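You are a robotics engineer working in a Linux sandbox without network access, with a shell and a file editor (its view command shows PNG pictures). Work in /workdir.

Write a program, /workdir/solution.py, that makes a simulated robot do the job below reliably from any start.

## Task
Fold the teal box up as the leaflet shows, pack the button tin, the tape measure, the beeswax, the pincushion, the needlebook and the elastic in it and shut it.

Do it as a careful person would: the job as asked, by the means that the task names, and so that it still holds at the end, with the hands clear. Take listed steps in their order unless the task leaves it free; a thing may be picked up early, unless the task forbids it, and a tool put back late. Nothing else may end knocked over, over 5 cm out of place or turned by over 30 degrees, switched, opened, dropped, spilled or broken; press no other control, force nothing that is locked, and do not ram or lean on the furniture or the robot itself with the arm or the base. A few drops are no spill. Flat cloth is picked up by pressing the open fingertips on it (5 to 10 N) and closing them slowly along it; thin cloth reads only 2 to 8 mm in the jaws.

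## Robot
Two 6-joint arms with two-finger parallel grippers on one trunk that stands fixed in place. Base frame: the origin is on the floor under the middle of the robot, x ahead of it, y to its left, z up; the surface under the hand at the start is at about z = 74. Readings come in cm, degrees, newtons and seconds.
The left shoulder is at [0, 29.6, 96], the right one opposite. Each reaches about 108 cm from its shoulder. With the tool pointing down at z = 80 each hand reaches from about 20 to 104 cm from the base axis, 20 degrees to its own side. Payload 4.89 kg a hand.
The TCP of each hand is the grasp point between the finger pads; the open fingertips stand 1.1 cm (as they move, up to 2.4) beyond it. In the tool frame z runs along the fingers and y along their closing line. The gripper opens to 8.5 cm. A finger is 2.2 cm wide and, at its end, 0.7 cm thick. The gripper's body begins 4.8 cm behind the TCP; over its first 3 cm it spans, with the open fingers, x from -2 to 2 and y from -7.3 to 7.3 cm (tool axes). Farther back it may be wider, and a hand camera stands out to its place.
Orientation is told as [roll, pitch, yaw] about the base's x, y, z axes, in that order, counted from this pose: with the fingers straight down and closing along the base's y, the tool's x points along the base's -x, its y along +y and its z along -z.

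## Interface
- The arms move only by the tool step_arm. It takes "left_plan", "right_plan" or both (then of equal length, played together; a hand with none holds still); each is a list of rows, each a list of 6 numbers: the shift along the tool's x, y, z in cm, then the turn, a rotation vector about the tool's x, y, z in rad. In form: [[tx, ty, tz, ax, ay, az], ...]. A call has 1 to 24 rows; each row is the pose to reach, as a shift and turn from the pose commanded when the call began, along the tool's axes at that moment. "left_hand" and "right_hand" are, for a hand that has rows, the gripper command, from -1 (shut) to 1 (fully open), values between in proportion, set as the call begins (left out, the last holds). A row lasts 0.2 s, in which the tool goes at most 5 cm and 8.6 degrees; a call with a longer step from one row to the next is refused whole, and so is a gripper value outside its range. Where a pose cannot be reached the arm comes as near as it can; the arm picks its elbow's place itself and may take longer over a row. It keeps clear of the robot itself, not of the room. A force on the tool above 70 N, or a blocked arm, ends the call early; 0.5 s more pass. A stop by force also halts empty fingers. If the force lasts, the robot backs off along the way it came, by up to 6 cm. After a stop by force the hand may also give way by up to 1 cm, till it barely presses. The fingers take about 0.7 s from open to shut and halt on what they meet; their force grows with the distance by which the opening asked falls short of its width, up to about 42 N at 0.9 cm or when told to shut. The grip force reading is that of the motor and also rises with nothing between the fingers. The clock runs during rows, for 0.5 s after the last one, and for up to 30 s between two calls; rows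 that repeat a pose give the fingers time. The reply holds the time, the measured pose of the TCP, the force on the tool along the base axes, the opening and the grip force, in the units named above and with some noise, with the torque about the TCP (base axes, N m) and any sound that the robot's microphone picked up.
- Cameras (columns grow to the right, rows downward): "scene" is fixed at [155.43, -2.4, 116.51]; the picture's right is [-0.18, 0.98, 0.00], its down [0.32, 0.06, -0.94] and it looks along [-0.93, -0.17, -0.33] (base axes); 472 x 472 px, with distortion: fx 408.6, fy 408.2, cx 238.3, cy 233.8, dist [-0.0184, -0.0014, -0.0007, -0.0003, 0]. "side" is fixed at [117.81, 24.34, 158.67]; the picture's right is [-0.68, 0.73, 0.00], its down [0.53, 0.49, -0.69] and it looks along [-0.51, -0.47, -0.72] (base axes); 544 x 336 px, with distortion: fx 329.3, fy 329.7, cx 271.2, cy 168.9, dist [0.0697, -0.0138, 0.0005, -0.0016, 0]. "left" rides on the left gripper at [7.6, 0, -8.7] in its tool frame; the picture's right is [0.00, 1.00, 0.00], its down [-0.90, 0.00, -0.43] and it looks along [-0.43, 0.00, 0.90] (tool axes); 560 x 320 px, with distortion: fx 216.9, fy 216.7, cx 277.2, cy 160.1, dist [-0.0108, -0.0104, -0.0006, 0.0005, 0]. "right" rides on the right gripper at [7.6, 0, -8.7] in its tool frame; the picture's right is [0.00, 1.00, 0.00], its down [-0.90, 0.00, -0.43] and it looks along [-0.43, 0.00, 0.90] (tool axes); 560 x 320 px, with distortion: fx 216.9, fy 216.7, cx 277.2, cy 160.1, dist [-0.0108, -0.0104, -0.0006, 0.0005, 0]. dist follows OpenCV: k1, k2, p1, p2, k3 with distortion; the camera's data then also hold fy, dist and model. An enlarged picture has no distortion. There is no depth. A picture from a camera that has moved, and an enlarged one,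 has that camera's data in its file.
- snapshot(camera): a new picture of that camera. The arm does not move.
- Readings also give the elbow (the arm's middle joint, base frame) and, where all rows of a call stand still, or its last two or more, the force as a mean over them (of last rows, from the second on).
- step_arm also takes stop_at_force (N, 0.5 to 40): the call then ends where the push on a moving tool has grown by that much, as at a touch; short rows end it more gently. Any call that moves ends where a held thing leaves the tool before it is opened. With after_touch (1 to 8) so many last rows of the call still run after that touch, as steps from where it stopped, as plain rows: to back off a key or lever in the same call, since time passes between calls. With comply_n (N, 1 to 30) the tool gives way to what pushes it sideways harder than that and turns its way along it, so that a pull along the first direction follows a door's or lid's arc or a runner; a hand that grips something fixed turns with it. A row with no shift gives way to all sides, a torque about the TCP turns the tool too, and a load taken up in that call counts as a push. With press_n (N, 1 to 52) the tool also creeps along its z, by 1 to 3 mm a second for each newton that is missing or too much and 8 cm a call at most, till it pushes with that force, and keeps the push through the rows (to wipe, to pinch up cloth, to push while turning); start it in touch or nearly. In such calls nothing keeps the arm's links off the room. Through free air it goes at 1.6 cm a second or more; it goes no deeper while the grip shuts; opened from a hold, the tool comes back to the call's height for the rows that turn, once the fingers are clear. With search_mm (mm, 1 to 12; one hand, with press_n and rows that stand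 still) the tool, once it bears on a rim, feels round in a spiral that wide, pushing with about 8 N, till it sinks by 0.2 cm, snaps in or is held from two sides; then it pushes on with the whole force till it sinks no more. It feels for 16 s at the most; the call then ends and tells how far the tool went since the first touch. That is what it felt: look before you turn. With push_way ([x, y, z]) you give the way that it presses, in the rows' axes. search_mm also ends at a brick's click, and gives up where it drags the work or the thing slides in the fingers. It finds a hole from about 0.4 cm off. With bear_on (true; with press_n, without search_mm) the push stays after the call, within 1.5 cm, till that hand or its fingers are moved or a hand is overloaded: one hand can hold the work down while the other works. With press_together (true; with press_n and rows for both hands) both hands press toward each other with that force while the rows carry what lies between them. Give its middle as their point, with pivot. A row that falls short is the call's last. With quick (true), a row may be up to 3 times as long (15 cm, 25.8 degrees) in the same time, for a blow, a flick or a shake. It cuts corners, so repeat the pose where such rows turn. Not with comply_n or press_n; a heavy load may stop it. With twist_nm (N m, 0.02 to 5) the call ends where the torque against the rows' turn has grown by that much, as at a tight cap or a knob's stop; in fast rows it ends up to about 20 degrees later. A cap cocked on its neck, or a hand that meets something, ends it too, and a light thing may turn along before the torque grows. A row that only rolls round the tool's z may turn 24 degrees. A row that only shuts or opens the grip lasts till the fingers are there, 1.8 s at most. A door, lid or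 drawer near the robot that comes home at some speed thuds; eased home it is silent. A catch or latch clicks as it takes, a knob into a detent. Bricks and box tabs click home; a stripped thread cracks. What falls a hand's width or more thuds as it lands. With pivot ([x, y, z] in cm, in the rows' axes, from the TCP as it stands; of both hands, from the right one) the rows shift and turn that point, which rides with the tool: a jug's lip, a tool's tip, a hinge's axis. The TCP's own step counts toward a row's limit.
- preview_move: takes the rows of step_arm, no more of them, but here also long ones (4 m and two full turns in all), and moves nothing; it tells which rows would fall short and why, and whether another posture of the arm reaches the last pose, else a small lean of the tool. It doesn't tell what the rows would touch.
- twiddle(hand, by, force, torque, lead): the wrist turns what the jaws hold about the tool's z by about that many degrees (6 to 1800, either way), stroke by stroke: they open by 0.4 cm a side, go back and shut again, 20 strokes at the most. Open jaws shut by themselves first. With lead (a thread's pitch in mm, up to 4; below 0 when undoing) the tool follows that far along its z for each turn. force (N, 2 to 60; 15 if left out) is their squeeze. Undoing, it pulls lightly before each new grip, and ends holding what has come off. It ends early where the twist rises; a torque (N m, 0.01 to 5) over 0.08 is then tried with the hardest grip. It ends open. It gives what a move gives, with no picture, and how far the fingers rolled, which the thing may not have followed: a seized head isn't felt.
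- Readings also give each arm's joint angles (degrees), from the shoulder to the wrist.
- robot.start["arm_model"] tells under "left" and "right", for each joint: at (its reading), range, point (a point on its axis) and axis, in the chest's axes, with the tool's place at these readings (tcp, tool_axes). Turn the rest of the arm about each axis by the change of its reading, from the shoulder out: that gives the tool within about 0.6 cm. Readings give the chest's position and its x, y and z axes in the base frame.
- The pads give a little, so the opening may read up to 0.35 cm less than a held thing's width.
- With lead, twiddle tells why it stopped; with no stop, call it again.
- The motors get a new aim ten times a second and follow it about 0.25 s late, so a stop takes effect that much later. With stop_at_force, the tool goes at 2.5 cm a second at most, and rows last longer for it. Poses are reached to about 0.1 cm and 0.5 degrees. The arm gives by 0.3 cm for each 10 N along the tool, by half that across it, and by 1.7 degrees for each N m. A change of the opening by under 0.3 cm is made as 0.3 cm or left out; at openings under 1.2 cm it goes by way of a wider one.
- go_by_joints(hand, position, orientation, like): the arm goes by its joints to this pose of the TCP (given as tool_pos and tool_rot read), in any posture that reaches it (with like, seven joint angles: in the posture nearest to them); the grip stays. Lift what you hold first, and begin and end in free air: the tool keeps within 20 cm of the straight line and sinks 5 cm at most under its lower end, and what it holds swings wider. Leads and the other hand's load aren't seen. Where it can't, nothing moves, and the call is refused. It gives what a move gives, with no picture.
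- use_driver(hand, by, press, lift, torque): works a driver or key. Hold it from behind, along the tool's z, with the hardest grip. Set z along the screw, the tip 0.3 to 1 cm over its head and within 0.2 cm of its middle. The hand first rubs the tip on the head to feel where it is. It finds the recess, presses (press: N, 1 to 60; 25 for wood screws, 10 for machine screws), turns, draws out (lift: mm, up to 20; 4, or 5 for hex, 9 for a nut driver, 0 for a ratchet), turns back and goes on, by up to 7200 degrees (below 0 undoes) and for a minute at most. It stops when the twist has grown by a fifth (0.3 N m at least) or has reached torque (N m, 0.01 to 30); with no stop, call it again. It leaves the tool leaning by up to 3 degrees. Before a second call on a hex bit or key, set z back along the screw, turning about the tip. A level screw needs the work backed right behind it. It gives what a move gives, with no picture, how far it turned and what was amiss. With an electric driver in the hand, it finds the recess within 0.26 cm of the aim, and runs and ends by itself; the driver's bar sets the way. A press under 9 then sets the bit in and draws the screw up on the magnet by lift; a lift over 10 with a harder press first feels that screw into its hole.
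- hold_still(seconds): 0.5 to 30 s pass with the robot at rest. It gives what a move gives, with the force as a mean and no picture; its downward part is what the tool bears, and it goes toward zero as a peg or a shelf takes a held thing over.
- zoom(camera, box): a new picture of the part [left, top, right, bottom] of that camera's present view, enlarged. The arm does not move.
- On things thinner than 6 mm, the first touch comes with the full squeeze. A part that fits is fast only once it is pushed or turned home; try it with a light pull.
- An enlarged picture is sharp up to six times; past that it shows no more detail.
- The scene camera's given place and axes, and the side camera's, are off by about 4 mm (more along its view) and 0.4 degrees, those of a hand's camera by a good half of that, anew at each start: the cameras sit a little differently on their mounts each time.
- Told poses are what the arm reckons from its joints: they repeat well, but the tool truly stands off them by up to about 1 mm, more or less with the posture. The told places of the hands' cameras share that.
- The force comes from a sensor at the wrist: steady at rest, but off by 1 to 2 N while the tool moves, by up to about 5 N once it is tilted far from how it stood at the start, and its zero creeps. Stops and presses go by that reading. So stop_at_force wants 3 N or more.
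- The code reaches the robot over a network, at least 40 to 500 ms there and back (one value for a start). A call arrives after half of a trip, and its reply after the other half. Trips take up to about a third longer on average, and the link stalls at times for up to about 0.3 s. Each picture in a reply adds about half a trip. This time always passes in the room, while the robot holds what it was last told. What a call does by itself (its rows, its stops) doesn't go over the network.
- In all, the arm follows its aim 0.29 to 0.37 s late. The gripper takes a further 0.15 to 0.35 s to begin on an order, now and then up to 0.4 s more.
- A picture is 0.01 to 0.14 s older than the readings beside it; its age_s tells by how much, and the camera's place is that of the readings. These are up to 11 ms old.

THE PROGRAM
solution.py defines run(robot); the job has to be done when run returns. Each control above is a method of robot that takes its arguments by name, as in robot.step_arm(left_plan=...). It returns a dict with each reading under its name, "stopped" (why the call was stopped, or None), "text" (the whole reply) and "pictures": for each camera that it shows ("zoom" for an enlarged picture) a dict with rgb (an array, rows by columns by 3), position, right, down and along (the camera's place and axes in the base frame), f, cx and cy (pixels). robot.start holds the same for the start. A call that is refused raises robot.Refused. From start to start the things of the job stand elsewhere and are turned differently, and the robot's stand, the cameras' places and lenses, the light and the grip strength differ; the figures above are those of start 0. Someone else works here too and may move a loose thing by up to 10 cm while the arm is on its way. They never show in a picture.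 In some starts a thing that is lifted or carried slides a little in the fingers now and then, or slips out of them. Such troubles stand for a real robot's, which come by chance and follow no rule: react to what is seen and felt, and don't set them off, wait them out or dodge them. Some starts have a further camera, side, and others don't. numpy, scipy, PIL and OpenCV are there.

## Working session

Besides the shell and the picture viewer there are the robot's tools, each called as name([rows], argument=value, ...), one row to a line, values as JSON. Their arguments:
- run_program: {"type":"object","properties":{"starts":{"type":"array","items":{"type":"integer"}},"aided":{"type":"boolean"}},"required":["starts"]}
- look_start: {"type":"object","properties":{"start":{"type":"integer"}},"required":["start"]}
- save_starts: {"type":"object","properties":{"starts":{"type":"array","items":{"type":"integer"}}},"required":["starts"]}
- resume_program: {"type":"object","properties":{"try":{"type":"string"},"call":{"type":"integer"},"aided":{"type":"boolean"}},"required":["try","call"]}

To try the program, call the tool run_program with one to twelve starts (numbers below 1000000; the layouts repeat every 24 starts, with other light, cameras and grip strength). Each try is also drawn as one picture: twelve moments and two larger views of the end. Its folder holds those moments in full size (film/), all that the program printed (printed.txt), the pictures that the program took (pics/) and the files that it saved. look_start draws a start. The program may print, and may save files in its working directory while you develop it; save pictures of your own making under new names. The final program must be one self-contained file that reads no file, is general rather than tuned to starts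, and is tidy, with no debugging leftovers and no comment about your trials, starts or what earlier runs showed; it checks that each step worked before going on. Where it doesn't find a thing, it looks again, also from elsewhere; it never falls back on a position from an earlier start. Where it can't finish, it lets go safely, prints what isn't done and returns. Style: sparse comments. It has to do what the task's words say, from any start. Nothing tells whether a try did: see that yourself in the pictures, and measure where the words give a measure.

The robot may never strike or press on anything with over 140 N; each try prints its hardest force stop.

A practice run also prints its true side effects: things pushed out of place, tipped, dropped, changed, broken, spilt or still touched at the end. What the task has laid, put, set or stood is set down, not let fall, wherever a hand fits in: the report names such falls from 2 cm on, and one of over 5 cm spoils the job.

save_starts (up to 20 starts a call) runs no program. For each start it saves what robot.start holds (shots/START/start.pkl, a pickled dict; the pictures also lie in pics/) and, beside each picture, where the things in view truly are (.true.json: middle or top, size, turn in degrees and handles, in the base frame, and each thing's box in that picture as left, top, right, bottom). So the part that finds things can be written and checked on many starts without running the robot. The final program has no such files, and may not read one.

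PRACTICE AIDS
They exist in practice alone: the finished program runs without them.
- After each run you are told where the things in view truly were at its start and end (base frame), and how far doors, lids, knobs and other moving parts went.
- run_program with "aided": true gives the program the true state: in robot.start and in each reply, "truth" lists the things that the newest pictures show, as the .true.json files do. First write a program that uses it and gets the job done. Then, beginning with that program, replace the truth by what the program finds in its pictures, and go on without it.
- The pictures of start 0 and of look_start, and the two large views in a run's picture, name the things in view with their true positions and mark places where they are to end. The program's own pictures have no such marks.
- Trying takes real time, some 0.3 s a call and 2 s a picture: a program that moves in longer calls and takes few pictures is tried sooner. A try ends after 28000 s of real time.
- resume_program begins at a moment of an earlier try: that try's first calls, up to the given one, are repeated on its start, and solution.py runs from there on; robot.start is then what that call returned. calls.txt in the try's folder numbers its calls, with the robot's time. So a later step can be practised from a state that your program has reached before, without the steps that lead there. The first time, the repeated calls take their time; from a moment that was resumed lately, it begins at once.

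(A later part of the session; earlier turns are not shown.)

```bash
cd /workdir && sed -n 420,800p dev/job.py
```

```text
                self.lift_front(hand)
            else:
                self.tuck_front(hand)

        def rolled():
            return self.angle['front wall'] > 80 and self.angle['wall top'] + self.angle['inner wall'] > 168

        self.ensure('crease the inner wall', lambda: self.angle['wall top'] > 70, holding(crease), hand, 0)
        self.ensure('roll the front wall over the ears', rolled, holding(roll), hand, 0, 5)
        self.seat_front(hand)
        self.look(hand)
        if not rolled():
            raise Trouble('the front wall sprang open')
        self.eyes.lock_tray()

    def crease_lid(self):
        def wing(hand):
            def action(attempt):
                self.hold(OTHER[hand], -19.5, 3.5)
                self.fold_panel(hand, f'{hand} wing', [-20.7, 9.2 * OUTWARD[hand]], OUTWARD[hand] * EY, 4.3, 170,
                                dwell=3 + 4 * attempt)
            return action

        def flap(attempt):
            self.hold('right', -19.5, 3.5)
            self.fold_panel('left', 'flap', [-30.25, 0], -EX, 4.35, 92 + 8 * attempt, yaw=-90)

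        for hand in ('right', 'left'):
            self.ensure(f'fold the {hand} wing', lambda: self.angle[f'{hand} wing'] > 87, wing(hand), hand, -24)
        self.ensure("fold the lid's flap", lambda: self.angle['flap'] > 42, flap, 'left', -26)

    def raise_back(self, _):
        """Takes the lid by a wing and swings the back wall up."""
        arms, box, hand, now = self.arms, self.box, self.front_hand, self.angle['back wall']

        def at(a, depth=1.6):
            return box.pose([-8.65, 9.2 * OUTWARD[hand], 0.15] + turn(EY, a) @ [-13.0, 0, depth], attitude(0, a - 35, EX))

        self.hold(OTHER[hand], 3, 4.5)
        self.travel(hand, at(now, 6.0), grip=4.0)
        arms.go(hand, at(now), step=1.5)
        arms.go(hand, grip=0, rest=3); dbg(self, hand, 'wing', 2)
        self.headroom = 20.0
        self.eyes.expect('back wall', 29)
        arms.go(hand, *map(at, np.arange(now + 6, 85, 6)), *[at(88)] * 3, *map(at, range(80, 39, -8)))
        arms.go(hand, *[arms.aim[hand]] * 3, at(40, 8.0), grip=4.0, step=2)

    def fold_back(self):
        if self.angle['back wall'] < 18 and self.front_hand == 'right':
            # The left front corner is pressed down while the lid is shut, so it has to stand on the mat.
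            self.workplace = Frame(self.table.world([self.table.local(self.workplace.origin)[0], -11.2, 0]), self.table.yaw)
            self.place_blank()
        self.ensure('raise the back wall', lambda: self.angle['back wall'] > 18, self.raise_back, self.front_hand, -18)
        self.park(OTHER[self.front_hand], -16, 32)

    # Packing

    def reaching(self, point, yaw, lean, width):
        """The pose that has a thing, standing at `point`, between the fingertips."""
        toward = turn(EZ, yaw) @ EX
        R = attitude(yaw, lean, toward)
        return point - 0.8 * sind(lean) * toward + (0.25 + 1.1 * sind(lean)) * EZ - tip_reach(width) * R[:, 2], R

    def arm_room(self, hand, q):
        """How far the forearm and the wrist stay from the leaflets that stand along the mat's right side."""
        joints = self.table.local(self.arms.chains[hand].forward(q)[2][2:]) + MAT[1] * EY
        _, y, z = np.linspace(*joints[:2], 9).T
        return min(np.hypot(y + 6, np.maximum(0, z - 26.5)).min(), (joints[1:] @ [0, 0.89, 0.45]).min() + 1)

    def finger_room(self, name, pose, span):
        """The gap between the open fingers and the other things or the box."""
        outline = [(x, s * (span / 2 + y), tip_reach(span) - z) for x in (-1.2, 1.2) for s in (1, -1)
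                   for y, z in ((0, 0), (0.9, 0), (0.9, 1.6), (0.9, 3.2), (3, 4.6), (3, 6))]
        points = pose[0] + outline @ pose[1].T
        gaps = [(np.abs(self.box.local(points) - [-10, 0, 0]) - [18.8, 9.8, 5.7]).max(1)]
        gaps += [np.maximum(distance_to(n, other, points), points[:, 2] - other.point[2] - 2.2)
                 for n, other in self.eyes.things.items() if n != name]
        return np.min(gaps)

    def choose_grasp(self, hand, name, seen):
        """The turn, lean and opening that reach a thing with the forearm and the fingers clear of the rest."""
        thing, chain, options = THINGS[name], self.arms.chains[hand], []
        natural = heading(chain.points[0] - seen.point)
        for yaw in natural + np.arange(-90, 91, 3):
            grips = [(thing.width, 0, 0.5)]
            if thing.length:
                grips = [(thing.width, abs(wrap(yaw - seen.yaw, 180)), 0.2), (thing.length, abs(wrap(yaw - seen.yaw + 90, 180)), 1.5)]
            for width, askew, weight in grips:
                for play in (2.2, 1.2):
                    span = width / cosd(askew) + 2.2 * sind(askew) + play
                    if askew < 26 and span <= OPEN:
                        cost = weight * abs(yaw - natural) + 3 * askew - 25 * play
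                        options += [(cost + 1.5 * abs(lean - thing.lean - 4), Grasp(yaw, lean, span, width)) for lean in range(2, 55, 4)]
        roll = chain.solve(self.reaching(self.box.origin, self.placing_yaw(hand, name), thing.lean, thing.width))[5]
        best = np.inf, None
        for cost, grasp in sorted(options):
            if cost > best[0]:
                break
            p, R = self.reaching(seen.point, *grasp[:3])
            cost += 150 * max(0, 0.5 - self.finger_room(name, (p, R), grasp.span))
            q = chain.reach((p, R)) if cost < best[0] else None
            if q is not None and self.arm_room(hand, q) > 6.9 and chain.reach((p + 7 * EZ, R)) is not None:
                best = min(best, (cost + 40 * max(0, 9 - self.arm_room(hand, q)) + 60 * (q[5] * roll < 0), grasp))
        if best[1] is None:
            raise Trouble(f'the {name} is out of reach')
        return best[1]

    def placing_yaw(self, hand, name):
        return self.box.yaw - OUTWARD[hand] * THINGS[name].yaw

    def spot(self, name):
        x, y = THINGS[name].spot
        return self.box.world([x, -OUTWARD[self.front_hand] * y, CARD])

    def confirm(self, hand, name, before, slack):
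        seen = self.eyes.find(self.eyes.shot(hand), name)
        if seen is None or np.linalg.norm((seen.point - before.point)[:2]) > slack or abs(wrap(seen.yaw - before.yaw, 180)) > 12:
            raise Trouble('it is not where it was')
        return seen

    def pick(self, hand, name):
        arms, seen = self.arms, self.eyes.things[name]
        grasp = yaw, lean, span, width = self.choose_grasp(hand, name, seen)
        self.travel(hand, self.reaching(seen.point + 7 * EZ, yaw, lean, span), 10, grip=span)
        seen = self.confirm(hand, name, seen, 2.0)
        level = self.reaching(seen.point, yaw, lean, span)
        arms.go(hand, (level[0] + 4.5 * EZ, level[1]), (level[0] + 2.8 * EZ, level[1]), step=1.5)
        if not arms.feel(hand, -4.2 * EZ, step=0.4):
            raise Trouble('nothing under the fingers')
        ground = seen.point + (arms.pose(hand)[0] - level[0] + 0.25)[2] * EZ; dbg(self, hand, 'ground %.2f yaw %.0f lean %.0f span %.1f' % (ground[2], yaw, lean, span), 1)
        self.confirm(hand, name, seen, 0.8)
        if ground[2] > self.table.origin[2] + 1.4:
            raise Trouble('a finger came down on something')
        arms.go(hand, self.reaching(ground, yaw, lean, width))
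        arms.go(hand, grip=width - 0.6, rest=4); dbg(self, hand, 'gripped gf %.0f' % arms.reply[hand + '_gripper_force'], 1)
        if not width - 0.52 < arms.width(hand) < width + 0.6:
            raise Trouble('it is not between the fingers')
        return grasp

    def set_down(self, hand, depth):
        arms = self.arms
        arms.feel(hand, -depth * EZ, 3.5, step=0.4, carrying=True); dbg(self, hand, 'set', 1)
        arms.go(hand, grip=arms.width(hand) + 0.8, rest=3)
        self.lift_off(hand, 7.5)

    def put(self, hand, name, grasp):
        arms, held = self.arms, self.arms.width(hand)
        lean = grasp.lean + np.clip(np.clip(grasp.lean, THINGS[name].lean, THINGS[name].lean + 8) - grasp.lean, -18, 18)
        up = arms.shifted(hand, 3.0 * EZ)
        above = self.reaching(self.spot(name) + 7.0 * EZ, self.placing_yaw(hand, name), lean, grasp.width)
        way = [(np.r_[p[:2], np.interp(self.box.local(p)[0], [14, 22], [above[0][2], up[0][2]])], R)
               for p, R in arms.across(hand, up, above)]
        del self.eyes.things[name]
        try:
            arms.go(hand, up, (np.r_[up[0][:2], way[0][0][2]], up[1]), step=0.8, carrying=True)
            arms.go(hand, *way, step=4.8, carrying=True); dbg(self, hand, 'above', 2)
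            arms.go(hand, arms.shifted(hand, -3.2 * EZ), step=1.0, carrying=True)
        except Trouble:
            arms.wait(0.5)
            if arms.width(hand) > held - 0.3:
                self.set_down(hand, 9.0)
            raise
        if arms.width(hand) < held - 0.3:
            raise Trouble('it slipped out')
        self.set_down(hand, 4.4)

    def intrusion(self, name):
        """The shift, in the box's axes, that takes a thing out of the way of the lid's wings and flap."""
        outline = self.box.local(outline_of(name, self.eyes.things[name]))[:, :2]
        return np.maximum(0, [-9, -8.7] - outline.min(0)) - np.maximum(0, outline.max(0) - [7.4, 8.7])

    def nudge(self, hand, name):
        """Drags a thing that lies against a wall clear of it, under one fingertip."""
        arms, shift = self.arms, self.intrusion(name)
        shift = np.r_[shift + 0.7 * np.sign(shift), 0]
        top = self.box.local(self.eyes.things[name].point) + 0.5 * np.sign(shift) + 4.5 * EZ
        self.travel(hand, self.box.pose(top, attitude(-90 * OUTWARD[hand], 8, -EX)), grip=0)
        arms.feel(hand, -3.4 * EZ, step=0.4)
        arms.go(hand, arms.shifted(hand, -0.2 * EZ), arms.shifted(hand, self.box.axes @ shift - 0.2 * EZ), step=0.4)
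        self.lift_off(hand, 6)

    def overlook(self, x):
        """Looks down on the box, the board beyond it or the mat between them."""
        hand = self.front_hand
        lean = np.interp(x, [45, 66], [0, 38])
        place = [x, np.interp(x, [45, 66], [-10, -20]), np.interp(x, [45, 66], [20, 16])]
        self.hover(hand, place, attitude(180 + 20 * OUTWARD[hand], lean, -EX), 14, grip=OPEN)
        picture = self.eyes.shot(hand)
        self.eyes.list_things(picture)
        if x < 45 and not self.eyes.follow(picture):
            self.look(hand)

    def search(self, name):
        for x in (66, 40, 54, 62, 46):
            if name not in self.eyes.things:
                self.overlook(x)
        if name not in self.eyes.things:
            raise Trouble(f'could not find the {name}')

    def in_box(self, name):
        return name in self.eyes.things and (np.abs(self.box.local(self.eyes.things[name].point)[:2]) < [8.0, 9.2]).all()

    def pack(self, name):
        arms, hand = self.arms, self.front_hand
        for _ in range(8):
            self.search(name)
            if self.in_box(name) and not self.intrusion(name).any():
                return
            try:
                if self.in_box(name):
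                    self.nudge(hand, name)
                else:
                    self.put(hand, name, self.pick(hand, name))
                self.overlook(40)
            except Trouble as trouble:
                print(f'pack the {name}: {trouble}')
                self.back_off([hand], 9)
        if not self.in_box(name):
            raise Trouble(f'could not pack the {name}')

    def check_contents(self):
        for name in THINGS:
            self.pack(name)

    # Shutting

    def hold_corner(self, hand):
        s = OUTWARD[hand]
        R = attitude(-90 * s, 20, s * EY)
        R = self.stretch(hand, [10.0, 9.6 * s, self.headroom], R) @ R

        def pose_at(z):
            return self.box.pose([8.4, 9.65 * s, 5.6 + z], R, (-0.5, 0, TIP))

        self.travel(hand, pose_at(0.6), grip=0)
        self.holding = hand, 8.4, 9.65
        self.bear(hand, pose_at, 22.0)

    def back_up(self, hand):
        """Moves a hand from the front corner round to the back wall, as a stop."""
        arms, box, s = self.arms, self.box, OUTWARD[hand]
        self.release()
        R = turn(EX, -14 * s) @ attitude(-90 * s, 34, -EX)
        nail = attitude(-90 * s).T @ EX * FINGER + TIP * EZ
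        arms.go(hand, box.pose([5, 15 * s, 12], attitude(-90 * s, 12, s * EY)), box.pose([-14, 14 * s, 11], R), box.pose([-12, 0, 7], R))
        arms.settle(hand)
        arms.go(hand, box.pose([-10.5, 0, 4.0], R, nail), box.pose([-8.8, 0, 4.0], R, nail), step=1)

    def lid_pose(self, point, lean, width):
        """The front hand's pose that has its rear fingertip at a point."""
        yaw = -90 * OUTWARD[self.front_hand]
        return self.box.pose(point, attitude(yaw, lean, EX), attitude(yaw).T @ EX * -width / 2 + tip_reach(width) * EZ)

    def lid_slant(self):
        return self.angle['back wall'] + self.angle['lid'] - 90

    def tip_lid(self):
        """Pushes the lid up and over with one finger of the open hand, while the other hand holds the box."""
        arms, hand, wall_now, lid_now = self.arms, self.front_hand, self.angle['back wall'], self.lid_slant()

        def behind(wall, lid, back=0.0, up=0.0):
            # Only the fingertip goes behind the lid at first, so that the flap stays out of the fingers' links.
            lean = np.interp(lid, [-30, 0], [-32, -20])
            point = on_lid(wall, lid, np.interp(lid, [-60, -30, 0, 30], [0.4, 1.0, 1.8, 3.0]))
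            return self.lid_pose(point + up * slant(lean) - back * slant(lean + 90), lean, OPEN)

        lids = np.r_[np.arange(lid_now - 2, 58, 5), 60]
        walls = np.interp(lids, [lids[0], max(0, lids[0] + 15)], [wall_now - 2, 88])
        self.travel(hand, behind(walls[0], lids[0], 2.5, 6), 26, grip=OPEN)
        self.hold_corner(OTHER[hand])
        arms.go(hand, behind(walls[0], lids[0], 2.5), step=1.5); dbg(self, hand, 'near', 2)
        self.eyes.expect('back wall', 55)
        self.eyes.expect('lid', 55)
        arms.go(hand, *map(behind, walls, lids)); dbg(self, hand, 'lid60', 1)

    def lead_flap(self):
        """Bends the flap with the front finger and leads it in behind the front wall."""
        arms, hand, width = self.arms, self.front_hand, 4.4

        def astride(lid, flap):
            hinge = on_lid(88, lid, 0)
            front = hinge - 0.15 * slant(lid - 90) + 2.9 * slant(lid + flap) + 0.15 * slant(lid + flap - 90)
            lean = lid - 90 + np.degrees(np.arcsin((hinge - front) @ slant(lid - 90) / width))
            return self.lid_pose(front - width * slant(90 + lean), lean, width)

        arms.go(hand, self.lid_pose(on_lid(89, 60, 2.5), -15, width), grip=width, step=0.7, rest=2)
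        arms.go(hand, astride(61, 60), astride(63, 80), astride(65, 93), astride(67, 108), swing=4, rest=2); dbg(self, hand, 'flap', 1)
        arms.go(hand, *[astride(a, 108) for a in range(70, 79, 2)], step=0.4); dbg(self, hand, 'in', 1)
        arms.go(hand, self.lid_pose(on_lid(89, 79, 4.2), -20, width), swing=5)

    def shut_lid(self, _):
        arms, hand, other = self.arms, self.front_hand, OTHER[self.front_hand]
        wide_open = self.lid_slant() < 50
        if wide_open:
            self.tip_lid()
            self.back_up(other)
            self.lead_flap()
        else:
            self.travel(hand, self.lid_pose(on_lid(89, self.lid_slant() - 8, 4.2), -20, 4.4), grip=4.4)
        arms.go(hand, *[self.lid_pose(on_lid(89, a, 4.2), -20, 4.4) for a in (83, 87, 90)], step=1, rest=5); dbg(self, hand, 'shut', 1)
        for name in ('back wall', 'lid', 'flap'):
            self.eyes.expect(name, 90)
        self.lift_off(hand, 8)
        if wide_open:
            arms.go(other, *[arms.shifted(other, self.box.axes @ by) for by in (-3 * EX, [-5, 12 * OUTWARD[other], 4])])
            self.park(other, -12, 24)

    def shut(self):
        self.ensure('shut the lid', lambda: self.lid_slant() > 84, self.shut_lid, self.front_hand, tries=3)

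    def steps(self):
        return [('find the blank', self.survey),
                ('slide the blank into reach', self.place_blank),
                ('fold the left side and its ears', partial(self.fold_side, 'left')),
                ('fold the right side and its ears', partial(self.fold_side, 'right')),
                ('roll the front wall in', self.fold_front),
                ("fold the lid's wings and flap", self.crease_lid),
                ('raise the back wall', self.fold_back),
                *[(f'pack the {name}', partial(self.pack, name)) for name in THINGS],
                ('check the contents', self.check_contents),
                ('shut the lid', self.shut)]

    def recover(self):
        """Frees both hands, as far as the arms allow."""
        for _ in range(3):
            try:
                return self.back_off()
            except (Trouble, self.arms.robot.Refused) as trouble:
                print(f'Backing off: {trouble}')

    def work(self, steps):
        for i, (what, step) in enumerate(steps):
            for _ in range(3):
                try:
                    step()
                    break
                except (Trouble, self.arms.robot.Refused) as trouble:
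                    print(f'Trying to {what}: {trouble}')
                    self.recover()
            else:
                print('Not done: ' + '; '.join(what for what, _ in steps[i:]))
                return
        print('The box is folded, packed and shut.')


def run(robot):
    job = Job(robot)
    job.work(job.steps())
```

```bash
cd /workdir && cat dev/things.py dev/eyes.py
```

```text
Thing = namedtuple('Thing', 'width length height spot yaw lean')
THINGS = {
    'button tin': Thing(4.6, 0, 1.9, (3.2, -5.3), 132, 29),
    'tape measure': Thing(4.6, 0, 1.7, (-0.45, -0.3), 172, 10),
    'beeswax': Thing(3.8, 0, 1.7, (0.9, 5.8), 246, 26),
    'pincushion': Thing(4.6, 0, 2.0, (4.4, 1.8), 171, 15),
    'needlebook': Thing(3.8, 5.6, 1.7, (-4.1, -4.85), 41, 25),
    'elastic': Thing(3.0, 5.6, 1.7, (-4.5, 3.8), 183, 8),
}
MAT = (87.0, 40.7)
Seen = namedtuple('Seen', 'point yaw')
Grasp = namedtuple('Grasp', 'yaw lean span width')


def outline_of(name, seen):
    thing = THINGS[name]
    if thing.length:
        flat = np.array([[1, 1, 0], [-1, 1, 0], [-1, -1, 0], [1, -1, 0]]) * [thing.length / 2, thing.width / 2, 0]
    else:
        flat = np.array([[cosd(a), sind(a), 0] for a in range(0, 360, 15)]) * thing.width / 2
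    return Frame(*seen).world(flat)


def distance_to(name, seen, points):
    outline = np.float32(outline_of(name, seen)[:, :2])
    return np.array([-cv2.pointPolygonTest(outline, (float(x), float(y)), True) for x, y, _ in points])


# The box's shape

Panel = namedtuple('Panel', 'parent hinge out outline')


def mirrored(half):
    return half + [(x, -y) for x, y in reversed(half)]


def cut_blank():
    """The panels as they lie flat, each after the one that it hangs on."""
    panels = {
        'floor': Panel(None, (0, 0), EX, mirrored([(8.65, 9.65), (-8.65, 9.65)])),
        'front wall': Panel('floor', (8.65, 0), EX, mirrored([(14.0, 9.58), (8.65, 9.58)])),
        'wall top': Panel('front wall', (14.0, 0), EX, mirrored([(14.65, 9.4), (14.0, 9.4)])),
        'inner wall': Panel('wall top', (14.65, 0), EX, mirrored([(19.8, 9.1), (14.65, 9.35)])),
        'back wall': Panel('floor', (-8.65, 0), -EX, mirrored([(-8.65, 9.58), (-13.95, 9.58)])),
        'lid': Panel('back wall', (-13.95, 0), -EX, mirrored([(-13.95, 9.4), (-30.25, 9.4)])),
        'flap': Panel('lid', (-30.25, 0), -EX, mirrored([(-30.25, 8.75), (-34.65, 7.55)])),
    }
    ear = np.array([(8.33, 9.9), (14.3, 9.9), (14.3, 13.8), (12.3, 14.8), (8.33, 14.8)])
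    wing = np.array([(-14.6, 9.4), (-14.85, 10.2), (-15.55, 11.3), (-16.6, 12.25), (-18.0, 13.1), (-19.6, 13.7),
                     (-27.8, 13.7), (-29.5, 9.4)])
    for hand, s in OUTWARD.items():
        side = f'{hand} side'
        panels[side] = Panel('floor', (0, 9.65 * s), s * EY, [(8.33, 9.65 * s), (8.33, 15 * s), (-8.33, 15 * s), (-8.33, 9.65 * s)])
        panels[f'{hand} front ear'] = Panel(side, (8.33, 0), EX, ear * [1, s])
        panels[f'{hand} back ear'] = Panel(side, (-8.33, 0), -EX, ear * [-1, s])
        panels[f'{hand} wing'] = Panel('lid', (0, 9.3 * s), s * EY, wing * [1, s])
    return panels


class Blank:
    """The card as flat panels whose rims are cut into short strips."""

    def __init__(self):
        self.panels = cut_blank()
        self.folds = list(self.panels)[1:]
        self.outlines = [cv2.convexHull(np.float32(p.outline))[:, 0] for p in self.panels.values()]
        self.bounds, strips = [], []
        for i, outline in enumerate(self.outlines):
            along = np.roll(outline, -1, 0) - outline
            outward = along[:, ::-1] * [1, -1] / np.linalg.norm(along, axis=1)[:, None]
            self.bounds.append((outward, (outward * outline).sum(1)))
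            for corner, step, normal in zip(outline, along, outward):
                ends = corner + np.linspace(0, 1, int(np.linalg.norm(step) / 1.2) + 2)[:, None] * step
                strips += [(i, *a, *b, *normal) for a, b in zip(ends, ends[1:])]
        strips = np.array(strips)
        self.owner, self.normals = strips[:, 0].astype(int), np.c_[strips[:, 5:], 0 * strips[:, 0]]
        self.strips = np.array([np.c_[strips[:, k:k + 2], np.full(len(strips), z)]
                                for k, z in ((1, 0), (3, 0), (3, CARD), (1, CARD))]).transpose(1, 0, 2)
        beyond = (self.strips.mean(1) + 0.1 * self.normals)[:, :2]
        self.cut = ~np.any([(beyond @ n.T < d).all(1) for n, d in self.bounds], axis=0)

    def place(self, state):
        """Each panel's turn and shift, for a state that begins with x, y, z, yaw and the folds' angles."""
        placed = {'floor': (turn(EZ, state[3]), state[:3])}
        turns = Rotation.from_rotvec([np.radians(a) * np.array([self.panels[n].out[1], -self.panels[n].out[0], 0])
                                      for n, a in zip(self.folds, state[4:])]).as_matrix()
        for name, Q in zip(self.folds, turns):
            (R, t), hinge = placed[self.panels[name].parent], np.r_[self.panels[name].hinge, CARD / 2]
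            placed[name] = R @ Q, t + R @ (hinge - Q @ hinge)
        return [np.array(part) for part in zip(*placed.values())]

    def rims(self, R, t):
        return self.strips @ R[self.owner].transpose(0, 2, 1) + t[self.owner, None]

    def visible(self, R, t, points, owners, eye):
        seen = np.ones(len(points), bool)
        for i, (normals, limits) in enumerate(self.bounds):
            p, e = (points - t[i]) @ R[i] - CARD / 2 * EZ, (eye - t[i]) @ R[i] - CARD / 2 * EZ
            across = np.flatnonzero((p[:, 2] * e[2] < 0) & (owners != i))
            hits = p[across] + (e - p[across]) * (p[across, 2] / (p[across, 2] - e[2]))[:, None]
            seen[across[(hits[:, :2] @ normals.T < limits).all(1)]] = False
        return seen

    def draw(self, state, picture, scale=1):
        """Where the picture would be teal: the panels' faces, less their cut edges."""
        R, t = self.place(state)
        rims = self.rims(R, t)
        pixels = np.int32(np.round(((picture.project(rims) + 0.5) * scale - 0.5) * 16))
        image = np.zeros(np.multiply(picture.teal.shape, scale), np.uint8)
        for i in range(len(R)):
            cv2.fillConvexPoly(image, cv2.convexHull(pixels[self.owner == i].reshape(-1, 2)), 1, shift=4)
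        middles, normals = rims.mean(1), (R[self.owner] @ self.normals[:, :, None])[:, :, 0]
        shown = np.flatnonzero(self.cut & (((picture.position - middles) * normals).sum(1) > 0))
        for i in shown[self.visible(R, t, middles[shown], self.owner[shown], picture.position)]:
            cv2.fillConvexPoly(image, pixels[i], 0, shift=4)
        return image


# Pictures

TABLE_HEIGHT = 74.0
MAT_TINT = np.array([0.40, -0.20])
TEAL_TINT = np.array([0.63, -0.02])
TINTS = {
    'button tin': (-0.70, -0.02), 'tape measure': (-0.42, 0.10), 'beeswax': (-0.19, -0.66),
    'pincushion': (0.37, -0.39), 'needlebook': (0.20, 0.41), 'elastic': (-0.51, -0.69),
    'white': (-0.02, -0.02), 'wood': (-0.19, -0.31), 'mat': MAT_TINT, 'teal': TEAL_TINT,
}
NEIGHBOURS = np.array([(x, y, 3 * a) for x in (-1, 0, 1) for y in (-1, 0, 1) for a in (-1, 0, 1) if x or y or a])


def ramp(value, low, high):
    return np.clip((value - low) / (high - low), 0, 1)


def disc(radius):
    return cv2.getStructuringElement(cv2.MORPH_ELLIPSE, (2 * int(round(radius)) + 1,) * 2)


def sample(image, pixels):
    pixels = np.float32(pixels)
    return cv2.remap(image, pixels[..., 0], pixels[..., 1], cv2.INTER_LINEAR)


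def colour_cast(tints):
    """The shift of tint that explains most of a picture as mat and card."""
    tints, found = tints[tints[:, 0] > 0.1], []
    for cast in np.outer([-0.1, 0, 0.1], [1, 1]):
        for _ in range(5):
            off = np.stack([tints - MAT_TINT, tints - TEAL_TINT]) - cast
            close = np.linalg.norm(off, axis=2) < 0.12
            cast = cast + (np.median(off[close], axis=0) if close.sum() > 100 else 0)
        found.append((np.sqrt(close.sum(1)).sum(), *cast))
    return np.array(max(found)[1:])


class Picture:
    """A picture freed of distortion and colour cast, with maps of the teal card, the green mat and the robot."""

    def __init__(self, shot, camera, cast=None):
        self.camera = camera
        self.lens = np.array([[shot['f'], 0, shot['cx']], [0, shot.get('fy', shot['f']), shot['cy']], [0, 0, 1]])
        self.told = np.array(shot['position'], float), np.array([shot[k] for k in ('right', 'down', 'along')], float)
        self.position, self.axes = self.told
        dist = np.zeros(5) if shot.get('dist') is None else np.array(shot['dist'], float)
        grid = cv2.initUndistortRectifyMap(self.lens, dist, None, self.lens, shot['rgb'].shape[1::-1], cv2.CV_32FC1)
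        rgb = cv2.remap(cv2.GaussianBlur(np.float32(shot['rgb']), (0, 0), 0.6), *grid, cv2.INTER_LINEAR,
                        borderMode=cv2.BORDER_REPLICATE) + 5
        tint = np.diff(np.log(rgb), axis=2)
        self.cast = cast = colour_cast(tint[::4, ::4].reshape(-1, 2)) if cast is None else cast
        self.tint = np.float32(tint - cast)
        green, blue = self.tint.transpose(2, 0, 1)
        self.teal = ramp(green + blue, 0.28, 0.52) * ramp(green, 0.2, 0.4) * ramp(blue, 0.35, 0.2)
        self.mat = ramp(green, 0.12, 0.28) * ramp(blue, 0.02, -0.08) * (1 - self.teal)
        coloured = self.teal + self.mat > 0.5
        self.light = rgb[..., 1] / np.percentile(rgb[coloured, 1] if coloured.any() else rgb, 70)
        self.contrast = np.float32(rgb[..., 2] - 1.5 * np.exp(cast.sum()) * rgb[..., 0])
        robot = ~coloured & ((self.light < 0.55) & (green > -0.25) | (green > -0.13) & (blue > -0.11))
        robot = cv2.dilate(cv2.morphologyEx(np.uint8(robot), cv2.MORPH_OPEN, np.ones((6, 6))), np.ones((7, 7)))
        self.clear = np.float32(1 - robot)
        self.gain = (2 * self.teal - 1) * self.clear

    def mount(self, error):
        """Corrects the camera's place (cm) and turn (degrees), in its own axes."""
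        self.position = self.told[0] + error[:3] @ self.told[1]
        self.axes = turn(error[3:], 1) @ self.told[1]

    def project(self, points):
        p = (points - self.position) @ self.axes.T @ self.lens.T
        return np.clip(p[..., :2] / np.maximum(p[..., 2:], 0.5), -3000, 3000)


class Plan:
    """A level rectangle on which pictures are laid, to be searched for flat shapes."""

    def __init__(self, frame, xs, ys, grid):
        x, y = np.meshgrid(np.arange(*xs, grid), np.arange(*ys, grid), indexing='ij')
        self.points, self.yaw, self.grid = frame.world(np.stack([x, y, 0 * x], -1)), frame.yaw, grid

    def blend(self, pictures, maps):
        """The maps seen from above, each place mostly from the sharpest picture; nought where none shows it."""
        total, weight = 0, 1e-6
        for picture, image in zip(pictures, maps):
            pixels = picture.project(self.points)
            sharp = (picture.lens[0, 0] / np.linalg.norm(self.points - picture.position, axis=2)) ** 2
            total, weight = total + sharp * sample(image * picture.clear, pixels), weight + sharp * sample(picture.clear, pixels)
        return np.float32(total / weight)

    def match(self, view, shapes, yaws, rim, hollow=False):
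        """The frame in which the shapes are best filled and a rim round them is best empty, and how well."""
        rim = disc(rim / self.grid)
        n = int(np.linalg.norm(np.vstack(shapes), axis=1).max() / self.grid) + len(rim)
        view, best = np.pad(view, n), (-np.inf,)
        for yaw in yaws:
            inside = np.zeros((2 * n + 1,) * 2, np.uint8)
            for shape in shapes:
                corners = (np.asarray(shape) @ turn(EZ, yaw)[:2, :2].T / self.grid + n)[:, ::-1]
                cv2.fillConvexPoly(inside, np.int32(np.round(corners * 16)), 1, shift=4)
            template = 2.0 * inside - cv2.dilate(inside, rim) - hollow * cv2.erode(inside, rim)
            _, score, _, (j, i) = cv2.minMaxLoc(cv2.matchTemplate(view, np.float32(template), cv2.TM_CCORR))
            best = max(best, (score / (template > 0).sum(), yaw, i, j))
        score, yaw, i, j = best
        return Frame(self.points[i, j], self.yaw + yaw), score


class Eyes:
    """Keeps track of the box and the things. The state holds the box's pose, its folds and the hand cameras' errors."""

    def __init__(self, robot):
        self.robot, self.blank = robot, Blank()
        self.state = np.zeros(4 + len(self.blank.folds) + 12)
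        self.before = self.state.copy()
        self.loose = list(self.blank.folds)
        self.table = None
        self.casts, self.things, self.sureness = {}, {}, {}; self.scores = {}

    @property
    def box(self):
        return Frame(self.state[:3], self.state[3])

    @box.setter
    def box(self, frame):
        self.state[:4] = *frame.origin, frame.yaw

    @property
    def angles(self):
        return dict(zip(self.blank.folds, self.state[4:]))

    def expect(self, fold, angle):
        self.state[4 + self.blank.folds.index(fold)] = angle

    def lock_tray(self):
        """From here on, the walls that hold each other are taken as square."""
        self.loose = [f for f in self.loose if f.endswith(('back wall', 'lid', 'flap', 'wing'))]
        for fold in set(self.blank.folds) - set(self.loose):
            self.expect(fold, 90)

    def mounted(self, picture, state):
        if picture.camera in HANDS:
            picture.mount(state[-12:].reshape(2, 6)[HANDS.index(picture.camera)])
        return picture

    def shot(self, camera):
        shot = self.robot.snapshot(camera=camera)['pictures'][camera]
        return self.mounted(Picture(shot, camera, self.casts.get(camera)), self.state)

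    # The mat and the flat blank

    def find_mat(self, pictures, plan, yaws, rim):
        corners = np.array([[1, 1], [-1, 1], [-1, -1], [1, -1]]) * MAT / 2
        view = plan.blend(pictures, [2 * p.mat + p.teal - 1 for p in pictures])
        middle, score = plan.match(view, [corners], yaws, rim, hollow=True); self.note = score
        self.table = Frame(middle.world([*corners[1], 0]), middle.yaw)
        return score > 0.5

    def find_blank(self, pictures):
        plan = Plan(self.table, (0, MAT[0]), (-MAT[1] - 10, 20), 0.7)
        view = plan.blend(pictures, [2 * p.teal - 1 for p in pictures])
        self.box, score = plan.match(view, self.blank.outlines, range(-180, 180, 3), 2.0); self.note = self.note, score
        return score > 0.7

    def get_bearings(self, pictures):
        """Finds the mat and the blank roughly, anywhere ahead; says whether it did."""
        plan = Plan(Frame([0, 0, TABLE_HEIGHT], 0), (-10, 130), (-80, 80), 1.0)
        return self.find_mat(pictures, plan, range(-90, 90, 2), 3.0) and self.find_blank(pictures)

    def calibrate(self, pictures, height=None):
        """Fits the blank and the hand cameras to several views; says whether they all agree."""
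        self.casts.update({p.camera: p.cast for p in pictures})
        if height is not None:
            self.state[2] = height
        prior = np.r_[self.state[:-12], np.zeros(12)]
        self.state = self.refine(self.state, pictures, prior, self.spread(3.0, height is None, 0.25), (12, 8, 4, 2, 2))
        self.before = self.state.copy()
        middle = Frame(np.r_[self.table.world([MAT[0] / 2, -MAT[1] / 2, 0])[:2], self.state[2]], self.table.yaw)
        plan = Plan(middle, (-MAT[0] / 2 - 8, MAT[0] / 2 + 8), (-MAT[1] / 2 - 8, MAT[1] / 2 + 8), 0.2)
        pictures = [self.mounted(p, self.state) for p in pictures]
        return self.find_mat(pictures, plan, np.arange(-4, 4.1, 0.25), 1.0) and all(map(self.agrees, pictures))

    # Fitting the card's shape to a picture

    def score(self, state, picture):
        return float(np.vdot(self.blank.draw(state, picture), picture.gain))

    def agrees(self, picture):
        """Whether teal ends where the fitted card ends."""
        drawn = self.blank.draw(self.state, picture)
        inner, outer = cv2.erode(drawn, disc(3)), cv2.dilate(drawn, disc(3))
        filled, empty = inner - cv2.erode(inner, disc(4)), cv2.dilate(outer, disc(4)) - outer
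        wrong = np.vdot(filled * picture.clear, picture.teal < 0.5) + np.vdot(empty * picture.clear, picture.teal > 0.5)
        shown = np.vdot(filled + empty, picture.clear); self.wrong = getattr(self, 'wrong', []) + [round(wrong / (shown + 1), 3)]
        return shown > 1500 and wrong < 0.12 * shown

    def edges(self, state, picture, reach):
        """Pairs points on the rims with the nearest borders of teal; gives the points, the borders and their normals."""
        blank = self.blank
        R, t = blank.place(state)
        ends = blank.rims(R, t).reshape(-1, 2, 2, 3).reshape(-1, 2, 3)
        a, b = picture.project(ends).transpose(1, 0, 2)
        pixels, length = (a + b) / 2, np.linalg.norm(b - a, axis=1)
        normals = (b - a)[:, ::-1] * [1, -1] / (length[:, None] + 1e-9)
        drawn = np.float32(blank.draw(state, picture, 3))
        inside, outside = sample(drawn, (pixels + np.array([-0.7, 0.7])[:, None, None] * normals) * 3 + 1)
        normals *= np.sign(inside - outside)[:, None]
        steps = np.arange(-reach - 3, reach + 3.1, 0.5)
        lines = pixels[:, None] + steps[:, None] * normals[:, None]
        teal, fall = sample(picture.teal, lines), np.maximum(0, -np.gradient(sample(picture.contrast, lines), axis=1))
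        crossing = (teal[:, :-1] > 0.5) & (teal[:, 1:] <= 0.5) & (np.abs(steps[:-1]) <= reach)
        nearest = np.argmax(crossing / (1 + np.abs(steps[:-1] + 0.5)), axis=1)
        fall = fall ** 2 * (np.abs(steps - steps[nearest, None] - 0.75) < 2.3) + 1e-9
        borders = pixels + (fall @ steps / fall.sum(1))[:, None] * normals
        clear = sample(picture.clear, np.stack([borders - 2 * normals, borders + 2 * normals])).min(0) > 0.99
        good = (np.abs(inside - outside) > 0.6) & crossing.any(1) & clear & (length > 2)
        good &= blank.visible(R, t, ends.mean(1), blank.owner.repeat(2), picture.position)
        return np.flatnonzero(good), borders[good], normals[good]

    def refine(self, state, pictures, prior, spread, reaches=(8, 4, 2, 2)):
        """Fits the state to the borders of teal. `spread` tells how far each entry may be expected off its prior."""
        free = np.flatnonzero(spread)

        def misses(state, pairs):
            middles = self.blank.rims(*self.blank.place(state)).reshape(-1, 2, 3).mean(1)
            return np.hstack([((self.mounted(p, state).project(middles[i]) - borders) * normals).sum(1)
                              for p, (i, borders, normals) in zip(pictures, pairs)])

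        for reach in reaches:
            pairs = [self.edges(state, self.mounted(p, state), reach) for p in pictures]
            miss = misses(state, pairs)
            slopes = np.array([misses(state + 0.01 * step, pairs) - miss for step in np.eye(len(state))[free]]).T / 0.01
            change, stiffness = np.zeros(len(free)), spread[free] ** -2.0
            for _ in range(6):
                weighted = slopes.T / (1 + ((miss + slopes @ change) / (0.3 * reach)) ** 2)
                change = np.linalg.solve(weighted @ slopes + np.diag(stiffness), stiffness * (prior - state)[free] - weighted @ miss)
            state = state.copy()
            state[free] += change
        return state

    def spread(self, place, height=0.0, cameras=0.0):
        return np.r_[place, place, height, 3 * place, np.zeros(len(self.blank.folds)), [cameras] * 12]

    def shift_to_fit(self, state, picture, steps):
        """Moves and turns the box as long as that makes it cover more teal."""
        best = self.score(state, picture)
        for step in steps:
            for _ in range(12):
                trials = np.tile(state, (len(NEIGHBOURS), 1))
                trials[:, [0, 1, 3]] += step * NEIGHBOURS
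                scores = [self.score(trial, picture) for trial in trials]
                if max(scores) <= best:
                    break
                state, best = trials[np.argmax(scores)], max(scores)
        return state

    def bend_to_fit(self, state, picture, folds):
        """Tries each fold through its range. One that was not worked on needs more proof to change."""
        for k in folds:
            likely = np.array([self.state[k], self.before[k]])
            worked = np.ptp(likely) > 0
            angles = np.r_[state[k], likely, np.arange(-45 if 'ear' in self.blank.folds[k - 4] else 0, 130, 3)]
            trials = np.tile(state, (len(angles), 1))
            trials[:, k] = angles
            off = np.abs(angles[:, None] - likely)
            price = (off + [0, 20]).min(1) if worked else 2.5 * off[:, 0] + 150 * (off[:, 0] > 0) * (likely[0] < 5)
            state = trials[np.argmax([self.score(trial, picture) for trial in trials] - price)]
        return state

    def track(self, picture):
        folds = 4 + np.array([self.blank.folds.index(f) for f in self.loose])
        state = self.bend_to_fit(self.state, picture, folds[(self.state != self.before)[folds]])
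        state = self.shift_to_fit(state, picture, (2, 0.8, 0.3))
        for _ in range(2):
            state = self.bend_to_fit(state, picture, folds)
            spread = self.spread(place=0.5)
            spread[folds[np.abs(state[folds]) >= 5]] = 3.0
            state = self.refine(state, [picture], state, spread, (3, 2))
        return state

    def follow(self, picture):
        """Updates the box's pose and folds; says whether the picture bears them out."""
        expected, self.state = self.state, self.track(picture)
        if not self.agrees(picture):
            self.state = expected
            return False
        self.before = self.state.copy()
        return True

    # The things

    def masks(self, picture, plan):
        """For each thing, the places of a plan that have its colour, in any degree of glare."""
        palette = np.float32([np.multiply(tint, s) for tint in TINTS.values() for s in (1.1, 0.85, 0.6)])
        nearest = ((palette ** 2).sum(1) - 2 * picture.tint @ palette.T).argmin(2) // 3
        pixels = picture.project(plan.points)
        masks = {name: sample(np.float32(nearest == i), pixels) for i, name in enumerate(TINTS)}
        band = cv2.dilate(cv2.morphologyEx(masks['elastic'], cv2.MORPH_OPEN, disc(3)), disc(2.2 / plan.grid))
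        masks['elastic'] += masks['white'] * band * sample(ramp(picture.light, 0.9, 1.2), pixels)
        return {name: cv2.morphologyEx(cv2.morphologyEx(masks[name], cv2.MORPH_OPEN, disc(1)), cv2.MORPH_CLOSE, disc(4))
                for name in THINGS}

    def list_things(self, picture):
        """Notes the things that a picture shows on or beside the mat, and forgets those that have gone."""
        plan = Plan(Frame(self.table.world([0, 0, 1.5]), self.table.yaw), (20, MAT[0] + 6), (-MAT[1], 2), 0.12)
        for name, view in self.masks(picture, plan).items():
            thing, known = THINGS[name], self.things.get(name)
            shape = outline_of(name, Seen(np.zeros(3), 0))[:, :2]
            frame, score = plan.match(view, [shape], range(0, 180, 3) if thing.length else [-plan.yaw], 0.8); self.scores[name] = score
            seen = Seen(frame.origin - thing.height / 2 * EZ, frame.yaw)
            if score > 0.45:
                if known is None or score > self.sureness[name] - 0.08 or np.linalg.norm(seen.point - known.point) > 2:
                    self.things[name], self.sureness[name] = seen, score
            elif known and (np.abs(picture.project(known.point) - [280, 105]) < [230, 70]).all():
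                del self.things[name]

    def find(self, picture, name):
        self.things.pop(name, None)
        self.list_things(picture)
        return self.things.get(name)
```

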